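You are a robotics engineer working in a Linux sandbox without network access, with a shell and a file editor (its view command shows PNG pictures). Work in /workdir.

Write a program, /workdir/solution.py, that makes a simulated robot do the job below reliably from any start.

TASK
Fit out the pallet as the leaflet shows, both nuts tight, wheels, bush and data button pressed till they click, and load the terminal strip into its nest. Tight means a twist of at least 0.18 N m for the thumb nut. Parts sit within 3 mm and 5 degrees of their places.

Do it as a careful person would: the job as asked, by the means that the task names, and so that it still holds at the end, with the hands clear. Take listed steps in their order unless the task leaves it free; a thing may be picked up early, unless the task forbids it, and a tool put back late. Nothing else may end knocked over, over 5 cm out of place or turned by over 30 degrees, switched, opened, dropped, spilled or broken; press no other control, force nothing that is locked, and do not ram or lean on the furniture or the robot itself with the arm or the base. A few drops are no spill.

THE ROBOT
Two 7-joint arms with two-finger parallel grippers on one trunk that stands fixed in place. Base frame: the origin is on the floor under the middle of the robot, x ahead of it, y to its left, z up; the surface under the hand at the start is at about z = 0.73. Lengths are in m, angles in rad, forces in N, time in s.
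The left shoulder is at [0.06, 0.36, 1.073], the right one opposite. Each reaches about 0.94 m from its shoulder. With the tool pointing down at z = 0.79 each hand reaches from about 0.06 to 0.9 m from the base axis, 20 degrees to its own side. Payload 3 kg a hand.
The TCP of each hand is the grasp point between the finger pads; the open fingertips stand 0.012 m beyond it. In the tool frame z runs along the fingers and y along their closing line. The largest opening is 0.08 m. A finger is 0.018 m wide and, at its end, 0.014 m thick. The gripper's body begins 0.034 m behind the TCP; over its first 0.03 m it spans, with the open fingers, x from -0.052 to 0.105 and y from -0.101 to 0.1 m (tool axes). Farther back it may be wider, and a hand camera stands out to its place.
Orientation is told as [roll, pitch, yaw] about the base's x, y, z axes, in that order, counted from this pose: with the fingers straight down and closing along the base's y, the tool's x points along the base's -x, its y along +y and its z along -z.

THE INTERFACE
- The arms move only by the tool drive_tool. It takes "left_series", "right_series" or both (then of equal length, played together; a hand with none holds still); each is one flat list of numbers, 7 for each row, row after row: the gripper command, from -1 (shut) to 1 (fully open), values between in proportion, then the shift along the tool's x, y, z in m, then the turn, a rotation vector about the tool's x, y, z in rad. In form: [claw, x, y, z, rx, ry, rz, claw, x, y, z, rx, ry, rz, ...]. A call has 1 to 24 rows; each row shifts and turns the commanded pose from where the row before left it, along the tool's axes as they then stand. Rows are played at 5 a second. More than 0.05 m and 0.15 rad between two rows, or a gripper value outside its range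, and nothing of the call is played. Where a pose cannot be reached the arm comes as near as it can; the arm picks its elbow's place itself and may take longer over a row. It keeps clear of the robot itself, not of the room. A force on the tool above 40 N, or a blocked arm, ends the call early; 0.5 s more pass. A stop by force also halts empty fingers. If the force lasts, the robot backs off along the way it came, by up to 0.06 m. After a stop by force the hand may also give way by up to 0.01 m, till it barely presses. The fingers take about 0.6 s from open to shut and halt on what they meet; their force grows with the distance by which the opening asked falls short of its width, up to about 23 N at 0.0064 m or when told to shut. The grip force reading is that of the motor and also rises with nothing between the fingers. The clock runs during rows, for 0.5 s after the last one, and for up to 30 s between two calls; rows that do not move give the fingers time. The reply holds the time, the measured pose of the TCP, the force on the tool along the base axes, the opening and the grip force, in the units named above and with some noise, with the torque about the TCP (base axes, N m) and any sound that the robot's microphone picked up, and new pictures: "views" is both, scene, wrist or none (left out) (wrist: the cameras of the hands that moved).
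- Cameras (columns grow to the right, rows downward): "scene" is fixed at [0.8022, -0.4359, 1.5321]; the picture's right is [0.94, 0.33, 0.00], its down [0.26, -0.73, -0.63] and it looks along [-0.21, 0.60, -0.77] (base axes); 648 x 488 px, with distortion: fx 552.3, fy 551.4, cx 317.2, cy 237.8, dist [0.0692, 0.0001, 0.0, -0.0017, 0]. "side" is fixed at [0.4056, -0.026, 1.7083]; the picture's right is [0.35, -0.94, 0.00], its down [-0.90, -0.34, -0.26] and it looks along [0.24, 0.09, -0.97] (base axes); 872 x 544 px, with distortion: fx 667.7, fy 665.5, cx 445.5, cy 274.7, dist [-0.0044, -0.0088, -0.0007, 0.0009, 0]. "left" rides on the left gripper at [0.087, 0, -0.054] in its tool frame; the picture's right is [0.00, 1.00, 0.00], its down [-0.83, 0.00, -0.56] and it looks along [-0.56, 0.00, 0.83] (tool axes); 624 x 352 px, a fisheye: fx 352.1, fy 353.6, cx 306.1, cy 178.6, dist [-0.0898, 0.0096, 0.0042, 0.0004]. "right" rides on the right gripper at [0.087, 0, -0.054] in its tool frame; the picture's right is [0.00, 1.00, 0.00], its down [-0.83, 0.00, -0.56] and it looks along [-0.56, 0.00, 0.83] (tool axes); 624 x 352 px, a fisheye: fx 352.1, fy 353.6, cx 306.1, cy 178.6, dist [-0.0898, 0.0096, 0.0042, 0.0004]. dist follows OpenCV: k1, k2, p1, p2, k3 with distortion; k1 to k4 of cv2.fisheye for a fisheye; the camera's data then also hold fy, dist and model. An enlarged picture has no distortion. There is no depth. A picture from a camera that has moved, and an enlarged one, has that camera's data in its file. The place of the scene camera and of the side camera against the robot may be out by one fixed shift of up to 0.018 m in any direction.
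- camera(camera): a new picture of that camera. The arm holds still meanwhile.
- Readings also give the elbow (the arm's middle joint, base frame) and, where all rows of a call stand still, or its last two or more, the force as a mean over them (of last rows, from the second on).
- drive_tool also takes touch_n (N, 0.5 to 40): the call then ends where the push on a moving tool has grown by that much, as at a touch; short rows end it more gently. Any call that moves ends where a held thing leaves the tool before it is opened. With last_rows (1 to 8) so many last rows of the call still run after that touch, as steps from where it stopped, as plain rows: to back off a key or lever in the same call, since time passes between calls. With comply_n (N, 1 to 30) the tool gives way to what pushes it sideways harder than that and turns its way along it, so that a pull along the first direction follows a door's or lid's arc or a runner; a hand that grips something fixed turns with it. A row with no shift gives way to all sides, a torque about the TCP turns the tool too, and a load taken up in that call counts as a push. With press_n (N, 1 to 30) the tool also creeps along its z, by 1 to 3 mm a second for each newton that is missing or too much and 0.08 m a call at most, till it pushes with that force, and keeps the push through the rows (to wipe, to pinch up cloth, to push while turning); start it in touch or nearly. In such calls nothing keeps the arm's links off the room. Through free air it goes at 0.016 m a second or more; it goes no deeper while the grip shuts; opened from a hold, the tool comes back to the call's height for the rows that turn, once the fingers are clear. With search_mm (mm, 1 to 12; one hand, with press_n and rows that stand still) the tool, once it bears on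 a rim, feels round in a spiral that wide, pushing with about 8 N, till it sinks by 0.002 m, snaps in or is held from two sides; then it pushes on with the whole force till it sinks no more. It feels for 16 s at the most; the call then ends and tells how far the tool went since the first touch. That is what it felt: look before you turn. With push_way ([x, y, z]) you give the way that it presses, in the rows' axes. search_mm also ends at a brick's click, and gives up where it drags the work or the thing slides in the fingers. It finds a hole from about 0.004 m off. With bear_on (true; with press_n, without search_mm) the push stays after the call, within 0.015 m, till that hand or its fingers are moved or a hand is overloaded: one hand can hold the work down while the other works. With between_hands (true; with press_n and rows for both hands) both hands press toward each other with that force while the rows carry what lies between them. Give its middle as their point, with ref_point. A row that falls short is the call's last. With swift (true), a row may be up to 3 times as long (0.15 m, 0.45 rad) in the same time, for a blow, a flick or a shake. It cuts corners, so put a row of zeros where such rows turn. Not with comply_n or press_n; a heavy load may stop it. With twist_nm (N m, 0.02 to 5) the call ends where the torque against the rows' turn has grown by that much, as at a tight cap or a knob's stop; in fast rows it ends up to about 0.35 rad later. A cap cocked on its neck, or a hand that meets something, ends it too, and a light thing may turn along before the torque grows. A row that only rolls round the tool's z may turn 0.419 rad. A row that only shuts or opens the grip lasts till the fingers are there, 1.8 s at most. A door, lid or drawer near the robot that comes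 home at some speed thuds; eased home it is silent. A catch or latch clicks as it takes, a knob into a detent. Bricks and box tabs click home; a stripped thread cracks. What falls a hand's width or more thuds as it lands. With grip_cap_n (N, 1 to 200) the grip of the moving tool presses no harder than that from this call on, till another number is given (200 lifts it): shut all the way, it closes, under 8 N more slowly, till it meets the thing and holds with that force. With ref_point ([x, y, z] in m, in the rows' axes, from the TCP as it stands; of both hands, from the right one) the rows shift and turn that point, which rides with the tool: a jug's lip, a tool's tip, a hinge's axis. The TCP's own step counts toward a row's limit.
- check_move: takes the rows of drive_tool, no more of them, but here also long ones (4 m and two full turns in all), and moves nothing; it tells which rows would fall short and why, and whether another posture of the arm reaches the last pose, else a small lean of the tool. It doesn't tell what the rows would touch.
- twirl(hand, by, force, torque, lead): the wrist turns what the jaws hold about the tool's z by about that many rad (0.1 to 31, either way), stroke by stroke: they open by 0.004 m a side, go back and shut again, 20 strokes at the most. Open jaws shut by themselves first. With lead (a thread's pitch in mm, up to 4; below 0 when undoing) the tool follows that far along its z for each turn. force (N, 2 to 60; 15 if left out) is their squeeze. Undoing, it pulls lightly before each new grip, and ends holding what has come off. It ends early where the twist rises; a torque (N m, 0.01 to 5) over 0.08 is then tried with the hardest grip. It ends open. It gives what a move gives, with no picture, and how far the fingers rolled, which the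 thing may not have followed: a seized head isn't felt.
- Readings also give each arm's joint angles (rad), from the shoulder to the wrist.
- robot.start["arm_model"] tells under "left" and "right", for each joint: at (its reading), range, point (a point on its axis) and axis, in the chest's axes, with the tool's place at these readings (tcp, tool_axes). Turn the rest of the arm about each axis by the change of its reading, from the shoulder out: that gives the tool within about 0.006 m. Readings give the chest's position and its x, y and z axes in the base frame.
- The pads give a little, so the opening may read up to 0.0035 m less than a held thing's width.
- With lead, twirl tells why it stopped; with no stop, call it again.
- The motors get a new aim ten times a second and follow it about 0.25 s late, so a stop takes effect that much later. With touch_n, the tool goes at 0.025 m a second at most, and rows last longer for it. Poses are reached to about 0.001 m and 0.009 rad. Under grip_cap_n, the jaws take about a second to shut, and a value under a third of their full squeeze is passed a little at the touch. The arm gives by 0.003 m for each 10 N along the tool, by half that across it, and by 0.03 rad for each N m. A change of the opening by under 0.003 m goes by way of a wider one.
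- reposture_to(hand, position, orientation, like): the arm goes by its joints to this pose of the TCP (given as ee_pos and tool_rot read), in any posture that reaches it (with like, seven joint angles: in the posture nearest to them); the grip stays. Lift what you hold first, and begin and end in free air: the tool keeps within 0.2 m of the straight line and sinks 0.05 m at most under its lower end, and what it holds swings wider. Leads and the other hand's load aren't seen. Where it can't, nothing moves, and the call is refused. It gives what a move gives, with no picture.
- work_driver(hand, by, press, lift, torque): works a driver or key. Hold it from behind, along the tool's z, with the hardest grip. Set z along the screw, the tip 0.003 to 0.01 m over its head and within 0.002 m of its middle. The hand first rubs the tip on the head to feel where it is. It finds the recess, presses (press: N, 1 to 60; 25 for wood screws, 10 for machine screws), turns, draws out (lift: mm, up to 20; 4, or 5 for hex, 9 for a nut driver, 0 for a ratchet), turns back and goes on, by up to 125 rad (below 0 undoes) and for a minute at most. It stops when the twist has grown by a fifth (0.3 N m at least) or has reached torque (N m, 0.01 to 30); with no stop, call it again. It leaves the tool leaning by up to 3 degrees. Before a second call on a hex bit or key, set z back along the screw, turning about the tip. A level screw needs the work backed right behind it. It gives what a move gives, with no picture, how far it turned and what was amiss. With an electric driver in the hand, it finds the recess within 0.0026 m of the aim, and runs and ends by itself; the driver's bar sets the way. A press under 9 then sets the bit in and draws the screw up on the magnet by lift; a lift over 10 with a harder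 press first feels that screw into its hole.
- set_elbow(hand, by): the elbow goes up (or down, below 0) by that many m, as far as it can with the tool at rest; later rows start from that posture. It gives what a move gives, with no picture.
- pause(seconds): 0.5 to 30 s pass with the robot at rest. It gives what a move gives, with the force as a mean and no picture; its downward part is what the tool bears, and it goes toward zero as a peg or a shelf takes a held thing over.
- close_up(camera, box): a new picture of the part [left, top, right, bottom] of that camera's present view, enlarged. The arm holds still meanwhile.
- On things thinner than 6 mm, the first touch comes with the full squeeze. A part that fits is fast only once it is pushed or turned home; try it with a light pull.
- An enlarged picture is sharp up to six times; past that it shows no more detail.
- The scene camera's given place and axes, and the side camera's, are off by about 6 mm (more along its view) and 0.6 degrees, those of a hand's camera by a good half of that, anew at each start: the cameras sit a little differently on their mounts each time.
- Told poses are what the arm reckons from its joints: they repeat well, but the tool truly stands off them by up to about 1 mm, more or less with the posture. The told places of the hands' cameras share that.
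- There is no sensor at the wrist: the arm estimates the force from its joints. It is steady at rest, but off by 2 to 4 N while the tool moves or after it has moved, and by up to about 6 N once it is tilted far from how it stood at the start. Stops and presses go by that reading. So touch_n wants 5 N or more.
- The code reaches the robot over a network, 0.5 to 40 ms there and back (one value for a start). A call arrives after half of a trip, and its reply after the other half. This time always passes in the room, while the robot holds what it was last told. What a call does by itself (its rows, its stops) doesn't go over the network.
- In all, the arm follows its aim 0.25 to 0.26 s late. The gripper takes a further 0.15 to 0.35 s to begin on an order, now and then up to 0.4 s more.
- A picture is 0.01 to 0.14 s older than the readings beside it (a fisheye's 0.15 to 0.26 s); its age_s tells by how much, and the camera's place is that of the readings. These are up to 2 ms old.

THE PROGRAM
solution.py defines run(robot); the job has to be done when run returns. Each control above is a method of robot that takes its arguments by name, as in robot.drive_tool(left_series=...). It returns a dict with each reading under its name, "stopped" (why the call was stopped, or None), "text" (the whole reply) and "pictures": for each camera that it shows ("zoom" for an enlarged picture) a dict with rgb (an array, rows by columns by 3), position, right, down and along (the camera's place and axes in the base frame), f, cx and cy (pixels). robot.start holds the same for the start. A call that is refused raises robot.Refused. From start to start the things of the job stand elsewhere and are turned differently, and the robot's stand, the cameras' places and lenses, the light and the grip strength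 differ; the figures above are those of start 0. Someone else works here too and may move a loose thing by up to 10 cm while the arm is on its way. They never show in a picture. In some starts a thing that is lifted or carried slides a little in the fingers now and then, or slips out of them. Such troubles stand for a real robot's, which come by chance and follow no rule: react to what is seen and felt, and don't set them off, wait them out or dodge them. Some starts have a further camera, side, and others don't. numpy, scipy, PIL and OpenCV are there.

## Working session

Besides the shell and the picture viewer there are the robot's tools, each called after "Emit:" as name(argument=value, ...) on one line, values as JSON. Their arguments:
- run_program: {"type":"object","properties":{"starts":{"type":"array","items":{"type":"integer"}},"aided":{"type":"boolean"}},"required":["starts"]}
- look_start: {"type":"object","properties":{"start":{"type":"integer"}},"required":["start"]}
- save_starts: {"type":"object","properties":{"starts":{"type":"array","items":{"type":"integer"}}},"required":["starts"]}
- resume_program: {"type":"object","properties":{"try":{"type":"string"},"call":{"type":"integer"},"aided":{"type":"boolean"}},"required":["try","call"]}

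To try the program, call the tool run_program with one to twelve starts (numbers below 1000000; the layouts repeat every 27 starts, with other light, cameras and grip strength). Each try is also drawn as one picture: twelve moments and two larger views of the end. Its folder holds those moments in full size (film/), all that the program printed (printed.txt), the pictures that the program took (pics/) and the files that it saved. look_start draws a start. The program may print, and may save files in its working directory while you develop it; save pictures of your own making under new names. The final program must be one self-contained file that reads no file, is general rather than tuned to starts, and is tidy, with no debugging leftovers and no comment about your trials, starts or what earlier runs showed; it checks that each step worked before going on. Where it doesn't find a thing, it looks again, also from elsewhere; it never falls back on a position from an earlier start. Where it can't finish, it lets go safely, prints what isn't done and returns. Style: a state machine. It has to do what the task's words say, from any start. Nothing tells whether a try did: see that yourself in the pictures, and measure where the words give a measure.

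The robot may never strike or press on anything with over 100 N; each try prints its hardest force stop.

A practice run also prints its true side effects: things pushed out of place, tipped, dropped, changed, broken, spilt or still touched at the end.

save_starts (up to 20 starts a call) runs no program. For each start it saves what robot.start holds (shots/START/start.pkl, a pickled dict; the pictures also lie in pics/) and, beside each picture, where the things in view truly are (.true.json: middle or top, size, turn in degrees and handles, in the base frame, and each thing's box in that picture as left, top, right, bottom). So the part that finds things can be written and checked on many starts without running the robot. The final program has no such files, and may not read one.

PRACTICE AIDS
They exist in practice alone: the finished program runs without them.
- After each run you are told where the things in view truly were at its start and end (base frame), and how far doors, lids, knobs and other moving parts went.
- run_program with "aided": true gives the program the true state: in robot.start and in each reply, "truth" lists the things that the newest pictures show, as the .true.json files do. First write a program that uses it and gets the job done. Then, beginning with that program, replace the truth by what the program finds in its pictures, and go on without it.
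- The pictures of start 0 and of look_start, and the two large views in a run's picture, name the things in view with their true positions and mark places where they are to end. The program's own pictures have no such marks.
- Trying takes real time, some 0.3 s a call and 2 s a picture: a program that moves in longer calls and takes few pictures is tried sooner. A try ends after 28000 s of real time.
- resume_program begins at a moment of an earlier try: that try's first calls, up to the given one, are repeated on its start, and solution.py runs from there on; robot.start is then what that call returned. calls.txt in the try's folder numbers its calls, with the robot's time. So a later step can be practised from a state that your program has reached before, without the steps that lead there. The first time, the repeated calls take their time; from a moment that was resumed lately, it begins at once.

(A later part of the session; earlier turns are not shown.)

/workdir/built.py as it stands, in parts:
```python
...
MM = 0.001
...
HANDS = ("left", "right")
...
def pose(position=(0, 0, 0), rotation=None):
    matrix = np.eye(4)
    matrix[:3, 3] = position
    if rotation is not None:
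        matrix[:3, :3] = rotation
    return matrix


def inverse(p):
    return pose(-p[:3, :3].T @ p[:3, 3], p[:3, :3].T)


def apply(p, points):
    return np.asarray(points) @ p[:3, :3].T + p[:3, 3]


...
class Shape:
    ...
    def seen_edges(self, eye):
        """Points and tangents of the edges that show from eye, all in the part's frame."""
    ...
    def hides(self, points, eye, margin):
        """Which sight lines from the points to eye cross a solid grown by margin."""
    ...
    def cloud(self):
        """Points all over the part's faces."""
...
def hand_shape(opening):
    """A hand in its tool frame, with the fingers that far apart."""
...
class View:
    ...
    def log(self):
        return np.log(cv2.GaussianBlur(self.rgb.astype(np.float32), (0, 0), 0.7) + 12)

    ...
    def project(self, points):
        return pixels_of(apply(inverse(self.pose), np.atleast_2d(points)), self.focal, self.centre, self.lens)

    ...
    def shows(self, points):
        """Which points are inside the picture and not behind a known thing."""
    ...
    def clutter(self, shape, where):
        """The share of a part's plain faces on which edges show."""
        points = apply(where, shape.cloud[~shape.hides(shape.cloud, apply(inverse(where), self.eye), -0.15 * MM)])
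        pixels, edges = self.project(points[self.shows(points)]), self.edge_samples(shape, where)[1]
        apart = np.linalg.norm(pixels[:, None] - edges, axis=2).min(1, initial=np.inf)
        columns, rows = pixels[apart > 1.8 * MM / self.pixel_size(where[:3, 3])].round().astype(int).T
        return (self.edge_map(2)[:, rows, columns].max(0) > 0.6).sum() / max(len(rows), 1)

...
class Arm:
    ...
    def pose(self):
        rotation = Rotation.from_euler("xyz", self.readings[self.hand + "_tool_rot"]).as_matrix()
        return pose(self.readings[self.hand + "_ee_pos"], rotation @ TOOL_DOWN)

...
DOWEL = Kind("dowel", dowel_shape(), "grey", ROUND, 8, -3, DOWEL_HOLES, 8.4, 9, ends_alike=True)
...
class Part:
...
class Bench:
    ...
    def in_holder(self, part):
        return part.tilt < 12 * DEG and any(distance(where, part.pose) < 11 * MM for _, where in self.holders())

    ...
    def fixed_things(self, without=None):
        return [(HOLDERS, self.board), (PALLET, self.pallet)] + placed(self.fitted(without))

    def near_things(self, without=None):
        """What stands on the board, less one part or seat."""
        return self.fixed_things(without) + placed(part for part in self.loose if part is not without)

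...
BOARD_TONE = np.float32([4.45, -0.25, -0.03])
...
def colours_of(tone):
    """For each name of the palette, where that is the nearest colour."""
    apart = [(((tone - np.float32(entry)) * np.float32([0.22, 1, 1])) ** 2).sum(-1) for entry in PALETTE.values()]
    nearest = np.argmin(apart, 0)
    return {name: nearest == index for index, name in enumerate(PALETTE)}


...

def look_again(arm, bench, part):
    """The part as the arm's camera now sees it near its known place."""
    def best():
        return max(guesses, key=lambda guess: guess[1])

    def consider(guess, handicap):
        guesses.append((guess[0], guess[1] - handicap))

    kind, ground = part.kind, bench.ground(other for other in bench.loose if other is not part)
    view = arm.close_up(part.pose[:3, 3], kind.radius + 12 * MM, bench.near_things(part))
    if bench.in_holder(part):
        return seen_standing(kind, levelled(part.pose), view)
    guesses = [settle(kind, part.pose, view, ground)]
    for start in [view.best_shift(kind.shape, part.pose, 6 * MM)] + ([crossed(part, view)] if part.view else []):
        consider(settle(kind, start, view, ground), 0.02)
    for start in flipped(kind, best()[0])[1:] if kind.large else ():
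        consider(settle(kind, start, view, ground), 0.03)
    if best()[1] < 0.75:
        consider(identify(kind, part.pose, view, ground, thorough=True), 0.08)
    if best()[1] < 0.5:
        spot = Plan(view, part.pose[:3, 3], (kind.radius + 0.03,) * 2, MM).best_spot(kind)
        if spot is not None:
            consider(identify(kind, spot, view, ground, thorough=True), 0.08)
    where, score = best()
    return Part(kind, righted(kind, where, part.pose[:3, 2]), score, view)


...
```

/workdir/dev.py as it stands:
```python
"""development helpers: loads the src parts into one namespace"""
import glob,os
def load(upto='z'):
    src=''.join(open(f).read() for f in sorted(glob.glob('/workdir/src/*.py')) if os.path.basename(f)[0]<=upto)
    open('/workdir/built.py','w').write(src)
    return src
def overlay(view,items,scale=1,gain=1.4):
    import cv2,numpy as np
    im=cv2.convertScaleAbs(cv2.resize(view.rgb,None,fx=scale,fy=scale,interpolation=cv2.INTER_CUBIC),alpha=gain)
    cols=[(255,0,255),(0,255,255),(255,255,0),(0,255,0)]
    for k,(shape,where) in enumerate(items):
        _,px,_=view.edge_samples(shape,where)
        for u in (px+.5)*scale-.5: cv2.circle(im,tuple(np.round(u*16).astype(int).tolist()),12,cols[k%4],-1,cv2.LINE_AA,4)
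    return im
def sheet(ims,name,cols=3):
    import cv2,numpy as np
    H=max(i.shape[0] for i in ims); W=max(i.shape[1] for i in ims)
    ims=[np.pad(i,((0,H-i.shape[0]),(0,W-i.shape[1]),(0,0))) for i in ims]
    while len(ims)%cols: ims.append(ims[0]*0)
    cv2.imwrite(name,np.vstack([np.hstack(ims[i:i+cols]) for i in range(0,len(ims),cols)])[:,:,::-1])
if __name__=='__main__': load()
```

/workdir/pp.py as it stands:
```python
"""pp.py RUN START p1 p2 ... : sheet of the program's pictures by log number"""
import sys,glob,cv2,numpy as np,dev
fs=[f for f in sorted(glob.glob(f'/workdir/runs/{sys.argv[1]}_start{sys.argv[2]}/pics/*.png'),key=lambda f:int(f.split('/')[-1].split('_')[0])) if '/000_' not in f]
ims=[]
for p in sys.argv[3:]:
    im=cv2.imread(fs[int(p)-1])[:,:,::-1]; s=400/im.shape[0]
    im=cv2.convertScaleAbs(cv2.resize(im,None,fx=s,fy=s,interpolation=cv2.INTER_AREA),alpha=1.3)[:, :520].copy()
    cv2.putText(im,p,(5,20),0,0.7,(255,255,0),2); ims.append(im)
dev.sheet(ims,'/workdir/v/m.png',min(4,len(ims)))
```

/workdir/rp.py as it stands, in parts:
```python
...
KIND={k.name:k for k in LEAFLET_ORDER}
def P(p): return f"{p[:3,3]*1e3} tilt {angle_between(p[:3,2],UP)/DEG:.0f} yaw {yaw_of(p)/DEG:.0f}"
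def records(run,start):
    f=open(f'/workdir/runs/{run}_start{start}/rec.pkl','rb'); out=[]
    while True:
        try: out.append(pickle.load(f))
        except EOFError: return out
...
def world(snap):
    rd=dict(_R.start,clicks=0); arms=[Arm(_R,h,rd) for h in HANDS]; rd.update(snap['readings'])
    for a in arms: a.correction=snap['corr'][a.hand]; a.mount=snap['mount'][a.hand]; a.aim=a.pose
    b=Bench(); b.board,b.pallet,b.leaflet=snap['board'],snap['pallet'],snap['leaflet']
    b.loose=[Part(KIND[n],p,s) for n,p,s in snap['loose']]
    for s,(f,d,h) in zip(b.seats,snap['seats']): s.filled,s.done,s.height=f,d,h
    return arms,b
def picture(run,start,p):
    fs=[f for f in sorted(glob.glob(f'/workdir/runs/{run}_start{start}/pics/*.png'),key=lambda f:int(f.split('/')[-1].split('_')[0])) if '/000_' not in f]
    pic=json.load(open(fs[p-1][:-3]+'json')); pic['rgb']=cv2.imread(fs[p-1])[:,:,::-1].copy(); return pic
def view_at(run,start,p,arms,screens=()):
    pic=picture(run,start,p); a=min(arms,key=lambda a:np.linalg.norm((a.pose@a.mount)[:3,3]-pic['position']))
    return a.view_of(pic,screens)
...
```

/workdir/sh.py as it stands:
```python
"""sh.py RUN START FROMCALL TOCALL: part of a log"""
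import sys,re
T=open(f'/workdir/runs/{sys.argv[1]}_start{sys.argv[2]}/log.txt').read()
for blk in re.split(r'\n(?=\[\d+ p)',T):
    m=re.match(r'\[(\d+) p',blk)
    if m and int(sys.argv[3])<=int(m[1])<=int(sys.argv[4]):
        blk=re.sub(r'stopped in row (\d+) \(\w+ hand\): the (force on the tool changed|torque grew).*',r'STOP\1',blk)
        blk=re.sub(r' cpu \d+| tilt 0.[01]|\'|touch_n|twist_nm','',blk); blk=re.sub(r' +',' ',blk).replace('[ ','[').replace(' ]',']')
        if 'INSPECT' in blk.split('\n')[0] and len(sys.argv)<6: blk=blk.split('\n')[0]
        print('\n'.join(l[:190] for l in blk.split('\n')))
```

View /workdir/v/m.png

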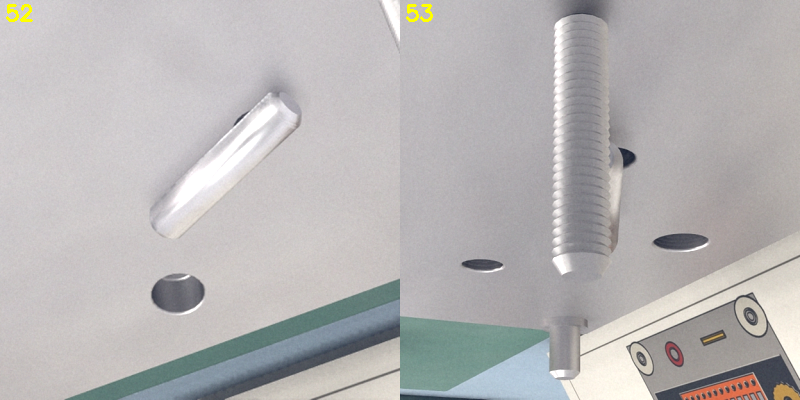

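```bash
cd /workdir && ls runs/036_start335; sed -n 440,460p runs/036_start335/calls.txt | cut -c1-250; grep -n "\[44[89]\]\|\[45[0-4]\]" runs/036_start335/log.txt | cut -c1-300; cat src/c_vision.py | sed -n 1,125p
```

```text
calls.txt
film
film.png
log.txt
mov.pkl
pics
printed.txt
rec.pkl
solution.py
440 635.5 s reposture_to
441 636.4 s reposture_to
442 637.3 s reposture_to
443 638.1 s reposture_to
444 639.1 s reposture_to
445 640.0 s reposture_to
446 640.8 s reposture_to
447 642.7 s drive_tool
448 642.7 s close_up
449 650.5 s reposture_to
450 651.4 s reposture_to
451 653.5 s drive_tool
452 655.9 s drive_tool
453 657.3 s drive_tool
454 658.2 s drive_tool
455 660.1 s drive_tool
456 662.2 s drive_tool
457 663.7 s drive_tool
458 663.7 s close_up
459 665.7 s drive_tool
460 667.2 s drive_tool
395:    [449] ELBOW left [ 24.8  36.2 134. ] -> [ 24.9  37.1 133.9] dq 0.047 dp [-0.2 -0.1  0.1] t 650.5 
396:    [450] ELBOW left [ 24.9  37.1 133.9] -> [ 25.   39.  133.7] dq 0.018 dp [-0.4 -0.1  0. ] t 651.4 
397:    [452] l {'touch_n': 6} [583.8 322.4 752. ] F[0.1 0.  2.1] Tz -0.12 op 0.0 stopped in row 9 (left hand): the force on the tool changed by as much as was asked; the commanded pose now li
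398:    [453] l {'press_n': 7} [588.1 324.5 752.1] F[-0.3 -0.4  1.7] Tz -0.09 op 0.0 stopped in row 3 (left hand): the force on the tool passed its limit at 40 N (the readings are from after the 


# ---------------------------------------------------------------- pictures and model fitting

class View:
    """A picture with its camera, and the things known to stand in front of others in it."""

    def __init__(self, picture, correction=None):
        self.rgb = picture["rgb"]
        axes = np.column_stack([picture[key] for key in ("right", "down", "along")])
        self.told = pose(picture["position"], Rotation.from_matrix(axes).as_matrix())
        self.pose = self.told if correction is None else self.told @ correction
        self.focal = np.array([picture["f"], picture.get("fy", picture["f"])])
        self.centre = np.array([picture["cx"], picture["cy"]])
        self.size = np.array(self.rgb.shape[1::-1])
        self.lens = picture["dist"] if picture.get("model") == "fisheye" else None
        self.screens = []

    @property
    @lru_cache(maxsize=3)
    def log(self):
        return np.log(cv2.GaussianBlur(self.rgb.astype(np.float32), (0, 0), 0.7) + 12)

    @property
    def eye(self):
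        return self.pose[:3, 3]

    def project(self, points):
        return pixels_of(apply(inverse(self.pose), np.atleast_2d(points)), self.focal, self.centre, self.lens)

    def ray(self, pixel):
        flat = (np.asarray(pixel) - self.centre) / self.focal
        if self.lens is not None:
            flat = cv2.fisheye.undistortPoints(flat.reshape(1, 1, 2), np.eye(3), np.array(self.lens))[0, 0]
        return unit(self.pose[:3, :3] @ np.append(flat, 1))

    def on_level(self, pixel, height):
        ray = self.ray(pixel)
        return self.eye + ray * (height - self.eye[2]) / ray[2]

    def pixel_size(self, point):
        return np.linalg.norm(point - self.eye) / self.focal[0]

    def shows(self, points):
        """Which points are inside the picture and not behind a known thing."""
        pixels = self.project(points)
        shown = (pixels > 3).all(1) & (pixels < self.size - 4).all(1)
        for shape, where in self.screens:
            back = inverse(where)
            shown &= ~shape.hides(apply(back, points), apply(back, self.eye), 0.4 * MM)
        return shown

    def edge_samples(self, shape, where):
        """The part's edges in view: their points in space, their pixels and their normals there."""
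        points, tangents = shape.seen_edges(apply(inverse(where), self.eye))
        points, tangents = apply(where, points), tangents @ where[:3, :3].T
        shown = self.shows(points)
        points, tangents = points[shown], tangents[shown]
        pixels = self.project(points)
        along = unit(self.project(points + 0.1 * MM * tangents) - pixels)
        return points, pixels, np.c_[-along[:, 1], along[:, 0]]

    def slopes_across(self, pixels, normals, reach, blur):
        """Colour change per pixel along each normal, at the returned offsets."""
        step = max(0.5, blur / 2)
        count = math.ceil((reach + 2 * blur + 1) / step)
        offsets = np.arange(-count, count + 1) * step
        line = pixels[:, None] + normals[:, None] * offsets[:, None]
        along = np.c_[normals[:, 1], -normals[:, 0]][:, None]
        profile = sum(cv2.remap(self.log, (line + side * along).astype(np.float32), None, cv2.INTER_LINEAR,
                                borderMode=cv2.BORDER_REPLICATE) for side in (-3, -1.5, 0, 1.5, 3)) / 5
        slope = gaussian_filter1d(profile, blur / step, axis=1, order=1) / step
        return offsets, np.linalg.norm(slope, axis=2)

    def nearest_edges(self, pixels, normals, reach):
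        """For each pixel the offset of the best edge within reach, and that edge's clearness."""
        blur = max(0.8, reach / 8)
        offsets, slope = self.slopes_across(pixels, normals, reach, blur)
        inner = slope[:, 1:-1]
        peak = (inner >= slope[:, 2:]) & (inner >= slope[:, :-2]) & (np.abs(offsets[1:-1]) <= reach)
        best = np.argmax(peak * inner * np.exp(-(offsets[1:-1] / reach) ** 2), 1)
        rows = np.arange(len(pixels))
        before, top, after = (slope[rows, best + k] for k in range(3))
        fine = np.clip((before - after) / np.minimum(2 * (before - 2 * top + after), -1e-9), -0.5, 0.5)
        contrast = top * math.hypot(blur, 1.1)
        clearness = peak[rows, best] * np.clip((contrast - 0.025) / 0.045, 0, 1)
        return offsets[best + 1] + fine * (offsets[1] - offsets[0]), clearness

    @lru_cache(maxsize=2)
    def edge_map(self, blur):
        """For eight directions of an edge's normal, how clear such an edge is at each pixel."""
        smooth = cv2.GaussianBlur(self.log, (0, 0), blur)
        across, down = (cv2.Sobel(smooth, cv2.CV_32F, *order, ksize=1) / 2 for order in ((1, 0), (0, 1)))
        slopes = (np.linalg.norm(across * math.cos(a) + down * math.sin(a), axis=2) for a in np.arange(8) * math.pi / 8)
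        return np.array([np.float16(slope / (slope + 0.06 / math.hypot(blur, 1.1))) for slope in slopes])

    def clutter(self, shape, where):
        """The share of a part's plain faces on which edges show."""
        points = apply(where, shape.cloud[~shape.hides(shape.cloud, apply(inverse(where), self.eye), -0.15 * MM)])
        pixels, edges = self.project(points[self.shows(points)]), self.edge_samples(shape, where)[1]
        apart = np.linalg.norm(pixels[:, None] - edges, axis=2).min(1, initial=np.inf)
        columns, rows = pixels[apart > 1.8 * MM / self.pixel_size(where[:3, 3])].round().astype(int).T
        return (self.edge_map(2)[:, rows, columns].max(0) > 0.6).sum() / max(len(rows), 1)

    def best_shift(self, shape, where, reach):
        """The pose, moved across the line of sight by up to reach, where its edges show best."""
        _, pixels, normals = self.edge_samples(shape, where)
        size = self.pixel_size(where[:3, 3])
        step = max(1, round(0.5 * MM / size))
        steps = np.arange(-int(reach / size / step), int(reach / size / step) + 1) * step
        shifts = np.stack(np.meshgrid(steps, steps), -1).reshape(-1, 2)
        spots = np.clip(pixels[::2].round().astype(int) + shifts[:, None], 0, self.size - 1)
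        directions = (np.arctan2(normals[::2, 1], normals[::2, 0]) * 8 / math.pi).round().astype(int) % 8
        best = shifts[self.edge_map(step)[directions, spots[..., 1], spots[..., 0]].sum(1, np.float32).argmax()]
        origin = self.project(where[:3, 3])[0]
        return shifted(where, (self.ray(origin + best) - self.ray(origin)) * np.linalg.norm(where[:3, 3] - self.eye))


def pixels_of(local, focal, centre, lens):
    """Pixels of points given in a camera's frame; lens holds a fisheye's coefficients."""
    if lens is None:
        return local[:, :2] / np.maximum(local[:, 2:], 1e-3) * focal + centre
    radius = np.linalg.norm(local[:, :2], axis=1) + 1e-12
    angle = np.arctan2(radius, local[:, 2])
    bent = angle * (1 + sum(k * angle ** (2 * i + 2) for i, k in enumerate(lens)))
```

```bash
cd /workdir && python sh.py 036 335 400 447 | grep -v "measure_pallet" | grep -E "dowel|SURVEY|SEARCH|CHOOSE|stray" | cut -c1-150 | tail -32; python pp.py 036 335 241 242 243
```

```text
[437 p241] 622s CHOOSE
 dowel [579.8 303.4 757.7] tilt 19.8 yaw -131.7 left -> (18.5, 30) cost 4.1 w 8.0 play 5 lean 10/10
 p242 identify: dowel 0.61 [572.2 308.2 755.8] tilt 36.9 yaw -141.2 from [579.8 303.4]
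[439 p242] 631s CHOOSE
 dowel [572.2 308.2 755.8] tilt 36.9 yaw -141.2 left -> (18.5, 30) cost 2.1 w 8.0 play 5 lean 37/0
 p243 identify: dowel 0.45 [574.4 293.4 744.4] tilt 82.7 yaw -140.4 from [572.2 308.2]
 p243 identify: dowel 0.78 [583.3 322.2 736.8] tilt 90.0 yaw -89.6 from [559. 332.]
```

View /workdir/v/m.png

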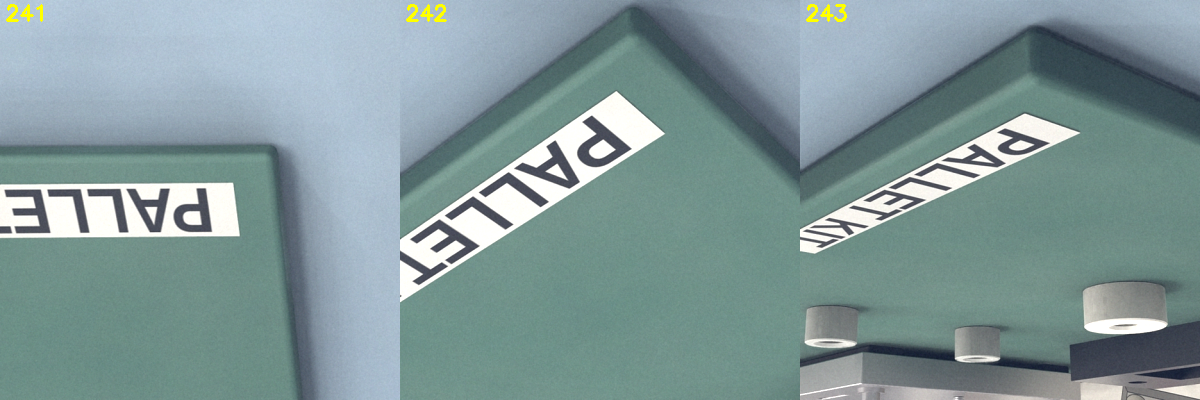

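```bash
cd /workdir && cat > t40.py <<'E'
from rp import *
import collections
out=collections.defaultdict(list)
for d in sorted(glob.glob('runs/03[2-6]_start*')):
    run,start=d[5:8],d.split('start')[1]
    for name,snap,args,res in records(run,start):
        if name!='look_again' or res is None: continue
        arms,b=world(snap); arm=arms[HANDS.index(args[0][1])]; _,kn,where,sc,idx=args[2]; kind=KIND[kn]
        part=b.loose[idx] if idx>=0 else Part(kind,where)
        eye=(arm.pose@arm.mount)[:3,3]; pts=apply(where,kind.shape.seen_edges(apply(inverse(where),eye))[0])
        hid=np.any([s.hides(apply(inverse(w),pts),apply(inverse(w),eye),0.4*MM) for s,w in [(hand_shape(arm.opening),arm.pose),*b.near_things(part)]],0).mean()
        out[kn+('H' if b.in_holder(part) else '')].append((1-hid,res[3],run,start,snap['pics']))
for k,v in out.items():
    v.sort(); print(k,len(v),'median %.2f'%v[len(v)//2][0],' '.join(f'{a:.2f}/{s:.2f}@{r}_{st}p{p}' for a,s,r,st,p in v[:9]))
E
OMP_NUM_THREADS=1 python t40.py
```

```text
Traceback (most recent call last):
  File "/workdir/t40.py", line 6, in <module>
    for name,snap,args,res in records(run,start):
                              ~~~~~~~^^^^^^^^^^^
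  File "/workdir/rp.py", line 7, in records
    f=open(f'/workdir/runs/{run}_start{start}/rec.pkl','rb'); out=[]
FileNotFoundError: [Errno 2] No such file or directory: '/workdir/runs/033_start204/rec.pkl'
```

```bash
cd /workdir && sed -i "s#runs/03\[2-6\]_start\*#runs/03[2456]_start*#" t40.py && OMP_NUM_THREADS=1 python t40.py
```

```text
dowelH 94 median 0.72 0.69/0.68@034_305p51 0.69/0.79@036_342p96 0.71/0.58@034_317p91 0.71/0.77@034_305p47 0.71/0.78@032_207p34 0.71/0.79@036_336p31 0.71/0.79@034_317p30 0.71/0.81@036_342p29 0.71/0.82@035_320p34
nest 62 median 1.00 0.88/0.86@032_212p41 0.89/0.84@036_343p51 0.90/0.84@036_343p49 0.90/0.84@034_304p82 0.91/0.82@032_212p39 0.91/0.82@035_320p57 0.92/0.84@035_326p73 0.92/0.85@034_304p57 0.93/0.84@034_304p80
thumb nut 95 median 1.00 0.91/0.92@036_332p87 0.93/0.84@036_332p86 1.00/0.11@036_342p135 1.00/0.11@036_339p51 1.00/0.87@035_329p95 1.00/0.88@032_202p38 1.00/0.88@032_203p45 1.00/0.89@036_337p56 1.00/0.89@032_208p44
wheel 222 median 1.00 0.82/0.74@036_339p107 0.85/0.73@036_343p103 0.88/0.87@035_321p73 0.88/0.73@036_343p109 0.88/0.79@036_332p118 0.98/0.94@034_307p98 1.00/0.30@035_326p304 1.00/0.31@035_326p218 1.00/0.33@035_326p176
data button 46 median 1.00 0.84/0.81@034_309p106 1.00/0.71@034_301p114 1.00/0.72@034_307p110 1.00/0.72@036_332p131 1.00/0.72@035_320p145 1.00/0.72@036_334p92 1.00/0.73@032_212p74 1.00/0.73@034_301p113 1.00/0.73@035_320p144
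bush 60 median 1.00 0.81/0.93@035_329p154 1.00/0.06@036_334p98 1.00/0.14@034_304p149 1.00/0.16@034_304p141 1.00/0.17@034_304p125 1.00/0.17@034_304p133 1.00/0.79@034_301p118 1.00/0.82@035_320p153 1.00/0.82@035_324p149
flagH 41 median 0.88 0.78/0.77@034_309p114 0.88/0.75@034_314p131 0.88/0.77@036_337p113 0.88/0.79@036_338p104 0.88/0.79@036_341p104 0.88/0.80@034_302p128 0.88/0.80@032_200p75 0.88/0.81@032_202p78 0.88/0.81@034_314p132
terminal strip 73 median 1.00 0.95/0.96@034_306p110 0.96/1.00@035_322p323 0.97/0.99@036_337p124 0.98/0.96@034_302p138 0.99/1.00@034_307p152 0.99/0.95@034_314p143 1.00/0.17@034_302p156 1.00/0.27@034_309p175 1.00/0.28@034_309p149
flag 17 median 1.00 0.93/0.90@034_309p130 1.00/0.61@035_322p211 1.00/0.66@035_322p238 1.00/0.70@035_322p301 1.00/0.74@035_322p304 1.00/0.75@035_331p169 1.00/0.78@035_331p151 1.00/0.83@035_322p212 1.00/0.85@035_322p225
dowel 44 median 1.00 0.41/0.39@036_335p52 0.42/0.40@036_335p161 0.80/0.75@036_340p52 0.97/0.87@034_313p151 0.98/0.77@036_342p89 0.98/0.92@034_313p152 1.00/0.40@036_335p320 1.00/0.49@036_335p405 1.00/0.50@034_317p62
```

```bash
cd /workdir && cat > t41.py <<'E'
from rp import *
def shares(view,shape,where):
    pts=apply(where, shape.cloud[~shape.hides(shape.cloud, apply(inverse(where), view.eye), -0.15 * MM)])
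    px=view.project(pts[view.shows(pts)]).round().astype(int)
    if not len(px): return {}
    r,g,b=view.log[px[:,1],px[:,0]].T
    c=colours_of(np.stack([(r+g+b)/3,r-g,b-g],-1)-BOARD_TONE); return {k:round(v.mean(),2) for k,v in c.items() if v.mean()>.04}
first=True
for d in sorted(glob.glob('runs/03[456]_start*')):
    run,start=d[5:8],d.split('start')[1]
    for name,snap,args,res in records(run,start):
        if res is None: continue
        if name=='identify' and args[0][1]=='dowel': where,score=res[1][0][1],res[1][1][1]
        elif name=='look_again' and args[2][1]=='dowel': where,score=res[2],res[3]
        else: continue
        if score<.5: continue
        arms,b=world(snap)
        if b.in_holder(Part(DOWEL,where)): continue
        if first: print(snap['truth'][:2]); first=False
        tr=[t for t in snap['truth'] if 'dowel' in str(t.get('name'))]
        dist=min([np.linalg.norm(np.array(t.get('middle',t.get('top')))-where[:3,3]) for t in tr],default=9)
        v=view_at(run,start,snap['pics']+(name=='look_again'),arms,b.fixed_things())
        print(run,start,snap['pics'],name[:4],'TRUE ' if dist<.008 else 'false',f'{dist*1e3:.0f} {score:.2f} cl {v.clutter(DOWEL.shape,where):.2f}',{k:float(x) for k,x in shares(v,DOWEL.shape,where).items()},P(where))
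E
OMP_NUM_THREADS=1 python t41.py 2>&1 | cut -c1-170 | sort -k5,5 -s | awk '{print}' | head -120
```

```text
                             ~~~~~~~~~~~~~~~~~~~~~~~~~~~~~~~~~~~~~~^~~~~~~~~~~~
[{'name': 'steel dowel', 'centre': [0.768, 0.09, 0.766], 'size': [0.008, 0.008, 0.036], 'yaw': -90.0, 'tilt': 0, 'foot_top_z': [0.748, 0.784]}, {'name': 'steel dowel', 'c
TypeError: unsupported operand type(s) for -: 'NoneType' and 'float'
  File "/workdir/t41.py", line 21, in <module>
Traceback (most recent call last):
```

```bash
cd /workdir && sed -i "s/t.get('middle',t.get('top'))/t['centre']/; s/^first=True/first=False/" t41.py; OMP_NUM_THREADS=1 python t41.py > /tmp/o.txt 2>&1; grep -c TRUE /tmp/o.txt; grep -c false /tmp/o.txt; grep TRUE /tmp/o.txt | cut -c1-110 | awk 'NR%2' | head -40; grep false /tmp/o.txt | cut -c1-150 | head -70
```

```text
69
82
034 300 114 iden TRUE  2 0.58 cl 0.59 {'grey': 1.0} [744.5 113.6 761. ] tilt 90 yaw -83
034 313 86 iden TRUE  3 0.70 cl 0.61 {'table': 0.48, 'grey': 0.52} [725.9 114.7 760.6] tilt 90 yaw 32
034 313 142 iden TRUE  3 0.61 cl 0.61 {'table': 0.61, 'grey': 0.39} [725.8 114.5 760.8] tilt 90 yaw -148
034 313 151 look TRUE  2 0.87 cl 0.00 {'table': 0.08, 'grey': 0.91} [727.9 110.9 761.2] tilt 90 yaw 30
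034 317 61 iden TRUE  2 0.53 cl 0.14 {'board': 0.19, 'table': 0.19, 'grey': 0.61} [678.5 144.4 757.6] tilt 49 
034 317 62 iden TRUE  6 0.72 cl 0.06 {'board': 0.34, 'table': 0.33, 'grey': 0.34} [685.1 148.5 757.3] tilt 20 
034 317 63 iden TRUE  4 0.58 cl 0.29 {'board': 0.14, 'table': 0.26, 'grey': 0.59} [676.2 143.4 758.8] tilt 41 
035 324 80 iden TRUE  5 0.63 cl 0.41 {'board': 0.47, 'table': 0.52} [725.  165.3 743.8] tilt 90 yaw -1
035 324 85 look TRUE  1 0.86 cl 0.23 {'board': 0.45, 'table': 0.45, 'grey': 0.04, 'blue': 0.04} [725.2 169.6 7
035 324 88 look TRUE  2 0.88 cl 0.27 {'board': 0.32, 'table': 0.57, 'grey': 0.12} [595.7  67.3 744. ] tilt 90 
035 328 104 iden TRUE  2 0.89 cl 0.48 {'board': 0.39, 'table': 0.22, 'grey': 0.38} [822.5 188.7 743.7] tilt 90
035 328 106 look TRUE  1 0.96 cl 0.05 {'board': 0.44, 'table': 0.13, 'grey': 0.42} [692.3 226.6 743.9] tilt 90
035 328 108 look TRUE  8 0.95 cl 0.00 {'board': 0.28, 'table': 0.16, 'grey': 0.54} [685.7 221.9 744.1] tilt 80
035 328 137 look TRUE  3 0.95 cl 0.00 {'board': 0.24, 'table': 0.2, 'grey': 0.52} [689.4 224.5 742.8] tilt 80 
035 328 171 iden TRUE  1 0.93 cl 0.33 {'board': 0.39, 'table': 0.17, 'grey': 0.44} [693.  225.9 743.7] tilt 90
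035 328 204 iden TRUE  1 0.84 cl 0.36 {'board': 0.39, 'table': 0.17, 'grey': 0.44} [693.3 226.2 743.7] tilt 90
035 328 205 look TRUE  7 0.93 cl 0.00 {'board': 0.17, 'table': 0.23, 'grey': 0.56} [686.4 222.4 743. ] tilt 78
035 328 234 look TRUE  3 0.90 cl 0.00 {'board': 0.35, 'table': 0.12, 'grey': 0.52} [689.7 224.8 742.5] tilt 81
036 335 52 iden TRUE  1 0.92 cl 0.36 {'grey': 1.0} [760.9  32.4 761. ] tilt 90 yaw 25
036 335 84 iden TRUE  1 0.79 cl 0.21 {'grey': 0.99} [759.8  32.1 761.1] tilt 90 yaw 26
036 335 97 iden TRUE  2 0.79 cl 0.58 {'grey': 1.0} [761.   32.8 760.9] tilt 90 yaw -155
036 335 118 iden TRUE  2 0.83 cl 0.61 {'grey': 1.0} [761.8  32.4 761.2] tilt 90 yaw 25
036 335 190 iden TRUE  1 0.87 cl 0.36 {'grey': 1.0} [760.9  32.2 761.1] tilt 90 yaw 25
036 335 204 iden TRUE  1 0.86 cl 0.36 {'grey': 1.0} [760.6  32.1 761. ] tilt 90 yaw 25
036 335 215 iden TRUE  1 0.83 cl 0.18 {'grey': 1.0} [759.7  32.4 761. ] tilt 90 yaw -154
036 335 271 iden TRUE  1 0.87 cl 0.41 {'grey': 1.0} [760.8  32.2 761.3] tilt 90 yaw 25
036 335 285 iden TRUE  1 0.81 cl 0.36 {'grey': 1.0} [759.9  32.1 761.3] tilt 90 yaw -155
036 335 296 iden TRUE  1 0.83 cl 0.18 {'grey': 1.0} [759.9  32.3 761.2] tilt 90 yaw -154
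036 335 316 iden TRUE  2 0.82 cl 0.61 {'grey': 1.0} [761.5  32.7 761.4] tilt 90 yaw 25
036 335 354 iden TRUE  1 0.82 cl 0.45 {'grey': 1.0} [760.   32.4 761.2] tilt 90 yaw -155
036 335 370 iden TRUE  1 0.81 cl 0.55 {'grey': 1.0} [760.8  32.7 761.2] tilt 90 yaw -155
036 335 395 iden TRUE  4 0.66 cl 0.64 {'grey': 1.0} [763.1  29.9 761.1] tilt 90 yaw 25
036 340 52 look TRUE  1 0.75 cl 0.14 {'board': 0.12, 'grey': 0.85} [760.6 125.8 775.2] tilt 0 yaw 0
036 342 55 look TRUE  1 0.90 cl 0.00 {'board': 0.06, 'table': 0.36, 'grey': 0.57} [769.8  74.6 775.5] tilt 0 y
036 342 89 look TRUE  2 0.77 cl 0.29 {'grey': 0.95} [780.6  -9.  761.7] tilt 90 yaw 0
034 300 59 iden false 397 0.83 cl 0.26 {'grey': 1.0} [1010.5  407.7  733.8] tilt 90 yaw -42
034 300 84 iden false 32 0.59 cl 0.40 {'grey': 1.0} [737.6  87.8 777.1] tilt 59 yaw -13
034 300 85 iden false 389 0.80 cl 0.26 {'grey': 1.0} [1004.9  401.9  733.3] tilt 90 yaw 139
034 300 87 iden false 447 0.83 cl 0.26 {'grey': 1.0} [1043.6  445.7  734.2] tilt 90 yaw -42
034 300 115 iden false 430 0.83 cl 0.26 {'grey': 1.0} [1032.4  432.5  733.8] tilt 90 yaw 139
034 313 60 iden false 363 0.83 cl 0.00 {'table': 0.16, 'grey': 0.84} [985.7 378.9 732.3] tilt 72 yaw -34
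034 313 87 iden false 447 0.83 cl 0.26 {'grey': 0.98} [1042.7  442.   734.2] tilt 90 yaw -42
034 313 115 iden false 453 0.83 cl 0.26 {'table': 0.05, 'grey': 0.95} [1046.5  446.5  734.2] tilt 90 yaw -42
034 317 59 iden false 434 0.83 cl 0.26 {'grey': 1.0} [1039.2  410.   734.1] tilt 90 yaw -41
034 317 60 iden false 10 0.64 cl 0.00 {'board': 0.31, 'table': 0.29, 'grey': 0.39} [684.7 148.  749.9] tilt 59 yaw -59
034 317 59 look false 10 0.56 cl 0.00 {'board': 0.31, 'table': 0.29, 'grey': 0.39} [684.7 148.  749.9] tilt 59 yaw -59
034 317 91 iden false 434 0.82 cl 0.26 {'grey': 1.0} [1039.1  409.8  734.1] tilt 90 yaw -41
034 317 125 iden false 434 0.83 cl 0.26 {'grey': 1.0} [1039.7  409.9  734.1] tilt 90 yaw -41
034 317 156 iden false 436 0.83 cl 0.24 {'grey': 1.0} [1040.1  411.6  734.1] tilt 90 yaw -41
034 317 186 iden false 430 0.82 cl 0.24 {'grey': 1.0} [1036.2  407.7  734.2] tilt 90 yaw -41
035 324 53 iden false 13 0.67 cl 0.31 {'board': 0.34, 'table': 0.65} [720.5 103.3 753.1] tilt 46 yaw -28
035 328 109 look false 10 0.87 cl 0.00 {'board': 0.18, 'table': 0.24, 'grey': 0.56} [683.5 220.7 743.7] tilt 75 yaw -60
035 328 139 look false 11 0.88 cl 0.00 {'board': 0.24, 'table': 0.18, 'grey': 0.56} [682.6 220.1 744.5] tilt 78 yaw -60
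035 328 140 look false 10 0.87 cl 0.00 {'board': 0.16, 'table': 0.23, 'grey': 0.58} [684.  220.7 744.3] tilt 80 yaw -60
035 328 172 look false 12 0.83 cl 0.00 {'board': 0.21, 'table': 0.23, 'grey': 0.55} [681.9 219.5 744. ] tilt 69 yaw -60
035 328 174 iden false 12 0.66 cl 0.00 {'board': 0.41, 'table': 0.21, 'grey': 0.36} [681.6 220.9 743.7] tilt 90 yaw -60
035 328 173 look false 12 0.58 cl 0.00 {'board': 0.41, 'table': 0.21, 'grey': 0.36} [681.6 220.9 743.7] tilt 90 yaw -60
035 328 175 iden false 14 0.65 cl 0.12 {'board': 0.37, 'table': 0.28, 'grey': 0.35} [680.2 218.7 743.8] tilt 90 yaw -60
035 328 174 look false 14 0.66 cl 0.12 {'board': 0.38, 'table': 0.27, 'grey': 0.35} [680.3 218.8 743.7] tilt 90 yaw -60
035 328 206 look false 13 0.84 cl 0.00 {'board': 0.2, 'table': 0.22, 'grey': 0.56} [681.1 218.9 744.6] tilt 75 yaw -59
035 328 207 look false 13 0.80 cl 0.00 {'board': 0.23, 'table': 0.19, 'grey': 0.56} [680.6 218.9 745. ] tilt 73 yaw -59
036 335 86 iden false 105 0.55 cl 0.76 {'table': 0.05, 'grey': 0.86, 'black': 0.1} [579.5 236.1 744. ] tilt 90 yaw 0
036 335 89 iden false 17 0.62 cl 0.00 {'grey': 0.97} [758.9  42.5 775.1] tilt 17 yaw -170
036 335 113 iden false 91 0.70 cl 1.00 {'board': 0.06, 'table': 0.06, 'grey': 0.78, 'black': 0.1} [573.4 215.7 752.6] tilt 53 yaw -16
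036 335 114 iden false 434 0.50 cl 0.03 {'board': 0.88, 'table': 0.08, 'grey': 0.04} [ 663.3 -390.1  733.8] tilt 90 yaw -89
036 335 120 iden false 90 0.70 cl 0.55 {'board': 0.26, 'table': 0.11, 'grey': 0.42, 'black': 0.21} [576.9 217.6 757.6] tilt 21 yaw 8
036 335 121 iden false 142 0.65 cl 0.62 {'table': 0.08, 'grey': 0.7, 'black': 0.21} [578.7 277.8 757.7] tilt 19 yaw -85
036 335 124 iden false 115 0.77 cl 0.09 {'board': 0.78, 'table': 0.11, 'grey': 0.11} [567.6 242.  757.4] tilt 21 yaw -48
036 335 125 iden false 108 0.60 cl 0.65 {'table': 0.3, 'grey': 0.69} [579.6 240.4 758.1] tilt 20 yaw -104
036 335 126 iden false 131 0.63 cl 0.81 {'table': 0.25, 'grey': 0.75} [576.9 265.1 757.8] tilt 19 yaw -75
036 335 131 iden false 285 0.87 cl 0.27 {'board': 0.1, 'table': 0.09, 'grey': 0.66, 'black': 0.15} [577.9 250.9 743.7] tilt 90 yaw -180
036 335 130 look false 285 0.79 cl 0.27 {'board': 0.1, 'table': 0.09, 'grey': 0.66, 'black': 0.15} [577.9 250.9 743.7] tilt 90 yaw 0
036 335 132 iden false 291 0.63 cl 0.00 {'table': 0.33, 'grey': 0.67} [583.5 263.  758. ] tilt 0 yaw 0
036 335 131 look false 280 0.60 cl 0.32 {'table': 0.3, 'grey': 0.7} [580.7 246.9 744. ] tilt 90 yaw 0
036 335 133 iden false 269 0.89 cl 0.00 {'table': 0.37, 'grey': 0.63} [583.8 235.3 757.9] tilt 14 yaw -160
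036 335 132 look false 269 0.81 cl 0.00 {'table': 0.37, 'grey': 0.63} [583.8 235.3 757.9] tilt 166 yaw 20
036 335 134 iden false 275 0.62 cl 0.14 {'grey': 0.82, 'black': 0.15} [582.6 241.9 758.2] tilt 16 yaw -3
036 335 133 look false 275 0.54 cl 0.14 {'grey': 0.82, 'black': 0.15} [582.6 241.9 758.2] tilt 164 yaw 177
036 335 197 iden false 272 0.58 cl 0.93 {'board': 0.11, 'table': 0.09, 'grey': 0.65, 'black': 0.15} [582.4 238.  751.5] tilt 57 yaw 23
036 335 200 iden false 18 0.60 cl 0.22 {'grey': 0.92, 'black': 0.05} [758.4  44.1 775.5] tilt 4 yaw -176
036 335 211 iden false 250 0.55 cl 0.71 {'table': 0.11, 'grey': 0.86} [583.8 209.6 757.7] tilt 15 yaw 52
036 335 227 iden false 262 0.66 cl 1.00 {'board': 0.05, 'table': 0.06, 'grey': 0.7, 'black': 0.19} [573.1 215.7 752.3] tilt 53 yaw -16
036 335 233 iden false 314 0.62 cl 0.62 {'grey': 0.76, 'black': 0.18} [577.4 287.1 756.9] tilt 34 yaw -14
036 335 234 iden false 262 0.68 cl 0.56 {'board': 0.28, 'table': 0.17, 'grey': 0.46, 'black': 0.09} [575.4 217.7 757.4] tilt 21 yaw -5
036 335 235 iden false 305 0.68 cl 0.62 {'table': 0.11, 'grey': 0.71, 'black': 0.18} [578.6 277.1 757.8] tilt 19 yaw -93
036 335 239 iden false 284 0.72 cl 0.16 {'board': 0.79, 'table': 0.1, 'grey': 0.11} [567.7 241.3 757.5] tilt 21 yaw -48
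036 335 240 iden false 266 0.57 cl 0.52 {'table': 0.15, 'grey': 0.82} [584.7 231.4 743.8] tilt 90 yaw -180
036 335 241 iden false 326 0.88 cl 1.00 {'board': 0.05, 'table': 0.26, 'grey': 0.67} [579.8 303.4 757.7] tilt 20 yaw -132
036 335 242 iden false 334 0.61 cl 0.33 {'board': 0.15, 'table': 0.28, 'grey': 0.57} [572.2 308.2 755.8] tilt 37 yaw -141
036 335 241 look false 334 0.53 cl 0.33 {'board': 0.15, 'table': 0.28, 'grey': 0.57} [572.2 308.2 755.8] tilt 37 yaw -141
036 335 243 iden false 341 0.78 cl 0.00 {'board': 0.72, 'table': 0.07, 'black': 0.21} [583.3 322.2 736.8] tilt 90 yaw -90
036 335 242 look false 341 0.70 cl 0.00 {'board': 0.72, 'table': 0.07, 'black': 0.21} [583.3 322.2 736.8] tilt 90 yaw -90
036 335 281 iden false 18 0.63 cl 0.00 {'grey': 0.97} [758.5  43.3 775.5] tilt 21 yaw -168
036 335 311 iden false 262 0.69 cl 1.00 {'board': 0.05, 'table': 0.18, 'grey': 0.72, 'black': 0.05} [573.3 215.9 752.5] tilt 53 yaw -16
036 335 317 iden false 262 0.74 cl 0.60 {'board': 0.27, 'table': 0.11, 'grey': 0.43, 'black': 0.19} [575.8 217.9 757.6] tilt 21 yaw -7
036 335 318 iden false 314 0.60 cl 0.71 {'grey': 0.75, 'black': 0.19} [577.7 287.4 756.9] tilt 34 yaw -15
036 335 319 iden false 274 0.59 cl 0.64 {'table': 0.19, 'grey': 0.81} [579.4 237.6 743.8] tilt 90 yaw 0
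036 335 320 iden false 265 0.63 cl 0.27 {'board': 0.17, 'table': 0.16, 'grey': 0.54, 'black': 0.13} [583.9 229.7 757.7] tilt 20 yaw -135
036 335 319 look false 265 0.55 cl 0.27 {'board': 0.17, 'table': 0.16, 'grey': 0.54, 'black': 0.13} [583.9 229.7 757.7] tilt 20 yaw -135
036 335 355 iden false 48 0.69 cl 0.33 {'board': 0.35, 'table': 0.57, 'grey': 0.08} [807.   41.3 761. ] tilt 90 yaw 2
036 335 357 iden false 273 0.58 cl 0.76 {'table': 0.05, 'grey': 0.86, 'black': 0.1} [579.5 236.3 743.8] tilt 90 yaw 0
036 335 360 iden false 18 0.65 cl 0.47 {'grey': 0.9, 'black': 0.1} [758.1  44.2 775.3] tilt 3 yaw 119
036 335 387 iden false 21 0.50 cl 0.22 {'table': 0.19, 'grey': 0.79} [753.  -20.5 786.6] tilt 1 yaw 50
036 335 389 iden false 262 0.69 cl 1.00 {'board': 0.05, 'table': 0.19, 'grey': 0.74} [573.4 216.  752.4] tilt 53 yaw -16
036 335 390 iden false 384 0.55 cl 0.09 {'board': 0.83, 'table': 0.12, 'grey': 0.04} [ 661.9 -390.2  733.8] tilt 90 yaw 91
```

```bash
cd /workdir && cat > t42.py <<'E'
from rp import *
ims=[]
for run,start in (('036',335),('036',340),('032',203),('032',207)):
    R=records(run,start)
    name,snap,args,res=[r for r in R if r[0]=='identify'][0]
    arms,b=world(snap)
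    for p in range(snap['pics'],0,-1):
        pic=picture(run,start,p)
        if pic.get('model')=='fisheye': break
    v=view_at(run,start,p,arms)
    g=np.stack(np.meshgrid(np.arange(-140,-40,.5),np.arange(120,320,.5),[0],indexing='ij'),-1)[:,:,0]
    px=v.project(apply(b.board,g.reshape(-1,3)*MM)).reshape(*g.shape[:2],2).astype(np.float32)
    im=cv2.remap(v.rgb,px,None,cv2.INTER_CUBIC); ims.append(im)
    m=(im.min(-1)>im.min(-1)[20:70].max()*.8); m[80:]=0; c=np.argwhere(m); print(start,g[c[:,0],c[:,1]].min(0),g[c[:,0],c[:,1]].max(0))
dev.sheet(ims,'v/m.png',2)
E
OMP_NUM_THREADS=1 python t42.py; sed -n '/^def board_shape/,/^def pallet_shape/p;/^def leaflet_shape/,/^def hand/p' src/b_shapes.py | head -70; sed -n '/    def block/,/    def /p' src/b_shapes.py
```

```text
335 [-122.5  200.     0. ] [-110.   299.5    0. ]
340 [-140.  187.    0.] [-110.5  299.5    0. ]
203 [-124.  135.    0.] [-100.5  299.     0. ]
207 [-138.  120.    0.] [-102.   298.5    0. ]
def board_shape():
    return holders_shape().block(*BOARD_HALF, -BOARD_THICKNESS, 0)


def surroundings_shape():
    """Where the hands keep out, seen from the board: the kit to its right and the wall to its left."""
    shape = Shape(1).solid(False, (50, -450, 0), (200, 55, 18)).solid(False, (150, -700, 0), (300, 195, 250))
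    return shape.solid(False, (0, WALL_ASIDE + 140, 0), (600, 150, 600))


def leaflet_shape():
def leaflet_shape():
    """The sloping card, from the middle of its foot; a fine stair stands for its body."""
    """The sloping card, from the middle of its foot; a fine stair stands for its body."""
    shape, half, back, steps = Shape(8), LEAFLET_HALF_WIDTH, LEAFLET_DEPTH, 50
    shape, half, back, steps = Shape(8), LEAFLET_HALF_WIDTH, LEAFLET_DEPTH, 50
    shape.line((0, -half, 1), (0, half, 1), UP, UP)
    shape.line((0, -half, 1), (0, half, 1), UP, UP)
    for y in (-half, half):
    for y in (-half, half):
        shape.line((0, y, 1), (back, y, LEAFLET_HEIGHT), UP, UP)
        shape.line((0, y, 1), (back, y, LEAFLET_HEIGHT), UP, UP)
    for step in range(steps):
    for step in range(steps):
        front, top = (step + 1) / steps * back, (step + 1) / steps * LEAFLET_HEIGHT
        front, top = (step + 1) / steps * back, (step + 1) / steps * LEAFLET_HEIGHT
        shape.solid(False, ((front + back) / 2, 0, top / 2), ((back - front) / 2, half, top / 2))
        shape.solid(False, ((front + back) / 2, 0, top / 2), ((back - front) / 2, half, top / 2))
    return shape
    return shape




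def hand_shape(opening):
def hand_shape(opening):
    """A hand in its tool frame, with the fingers that far apart."""
    shape, gap = Shape(1), opening / MM / 2
    for side in (-1, 1):
        for near, far, thickness, half_width in FINGER_SECTIONS:
            shape.solid(False, (0, side * (gap + thickness / 2), (near + far) / 2),
                        (half_width, thickness / 2, (far - near) / 2))
    return shape


# A finger along the tool's z: from, to, thickness and half width in mm.
FINGER_SECTIONS = ((4, 12.5, 14, 9), (-12, 4, 17, 9.5), (-22, -12, 22, 10.5), (-34, -22, 27, 11))
    def block(self, half_x, half_y, bottom, top, foot=True):
        middle = np.array([0, 0, (bottom + top) / 2])
        half = np.array([half_x, half_y, (top - bottom) / 2])
        axes = np.eye(3)
        for along, (a, b) in enumerate(((1, 2), (0, 2), (0, 1))):
            for sa, sb in itertools.product((-1, 1), repeat=2):
                if foot or (b == 2 and sb > 0):
                    centre = middle + half * (sa * axes[a] + sb * axes[b])
                    reach = half * axes[along]
                    self.line(centre - reach, centre + reach, sa * axes[a], sb * axes[b])
        return self.solid(False, middle, half)

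    def seen_edges(self, eye):
```

View /workdir/v/m.png

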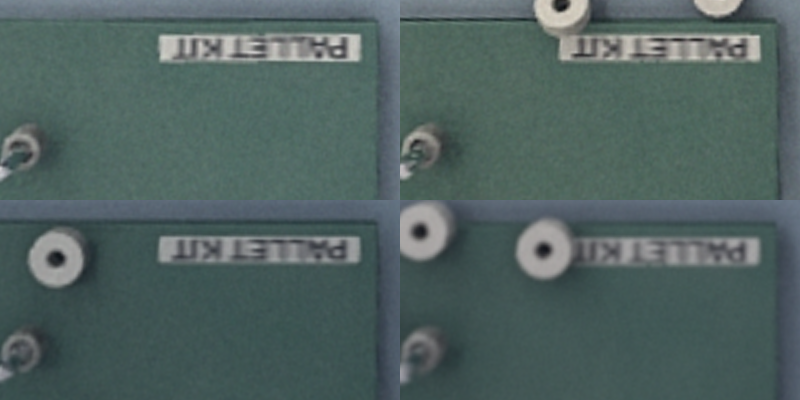

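```bash
cd /workdir && python sh.py 036 340 444 545 | grep -v "measure_pallet\|ELBOW" | cut -c1-150 | head -40; python - <<'E'
from rp import *
R=records('036',340); s=R[-1][1]; print(P(s['board']),P(s['pallet']),P(s['leaflet'])); print([t for r in R for t in r[1]['truth'] if 'button' in t['name']][-1])
print([p for p in range(135,175) if picture('036',340,p).get('model')=='fisheye'])
E
```

```text
[444 p106] 0s DROP
 MISHAP DROPPED data button 9/11 at [774. 30.5 815.8] yaw -96.0
[444 p106] 691s RECOVER
[444 p106] 691s INSPECT
[446 p107] 693s SURVEY
 p111 identify: terminal strip 0.89 [721.9 -280.9 737.3] yaw -91.9 from [718.4 -277.3]
 p112 identify: bush 0.78 [872.7 -221.6 751.9] tilt 1.4 yaw -119.5 from [881.5 -230.6]
 p114 identify: bush 0.89 [873.4 -218.8 753.3] tilt 1.5 yaw -91.2 from [883.7 -220.7]
 terminal strip [721.9 -280.9 737.3] yaw -91.9 0.89
 bush [873.4 -218.8 753.3] tilt 1.5 yaw -91.2 0.89
 flag [746.6 -79.4 757.] tilt 0.3 yaw 0.1 0.83
 board [747.5 59.4 740.] yaw -0.2 pallet [746.5 60. 757.1] yaw -1.1 leaflet [886.9 59.3 730.] yaw 0.2
[461 p114] 713s SEARCH
 MISHAP not found: data button
[525 p127] 823s RECOVER
[525 p127] 823s INSPECT
[530 p128] 831s SURVEY
 p132 identify: terminal strip 0.87 [721.9 -280.6 737.3] yaw -91.9 from [718.5 -276.7]
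 p133 identify: bush 0.77 [872.5 -221. 752.2] tilt 1.3 yaw -115.9 from [881.6 -230.4]
 p135 identify: bush 0.87 [873.5 -218.5 753.1] tilt 1.5 yaw -91.6 from [883.8 -220.5]
 terminal strip [721.9 -280.6 737.3] yaw -91.9 0.87
 bush [873.5 -218.5 753.1] tilt 1.5 yaw -91.6 0.87
 flag [746.6 -79.5 757.] yaw 0.1 0.84
 board [747.6 59.6 740.] yaw -0.2 pallet [746.6 60.1 757.2] yaw -1.1 leaflet [887.2 59.7 730.] yaw 0.1
[545 p135] 850s SEARCH
 MISHAP not found: data button
[747.6  59.6 740. ] tilt 0 yaw -0 [746.8  60.  757. ] tilt 0 yaw -1 [888.9  59.4 730. ] tilt 0 yaw 0
{'name': 'data button', 'centre': [0.882, 0.051, 0.755], 'size': [0.024, 0.024, 0.02], 'yaw': -125.0, 'tilt': 134, 'foot_top_z': [0.739, 0.771]}
[136, 137, 138, 139, 140, 141, 142, 143, 144, 145, 146, 147, 148, 150, 152, 155, 157, 158, 159, 160, 161, 162, 163, 164, 165, 166, 167, 168, 169, 171, 173]
```

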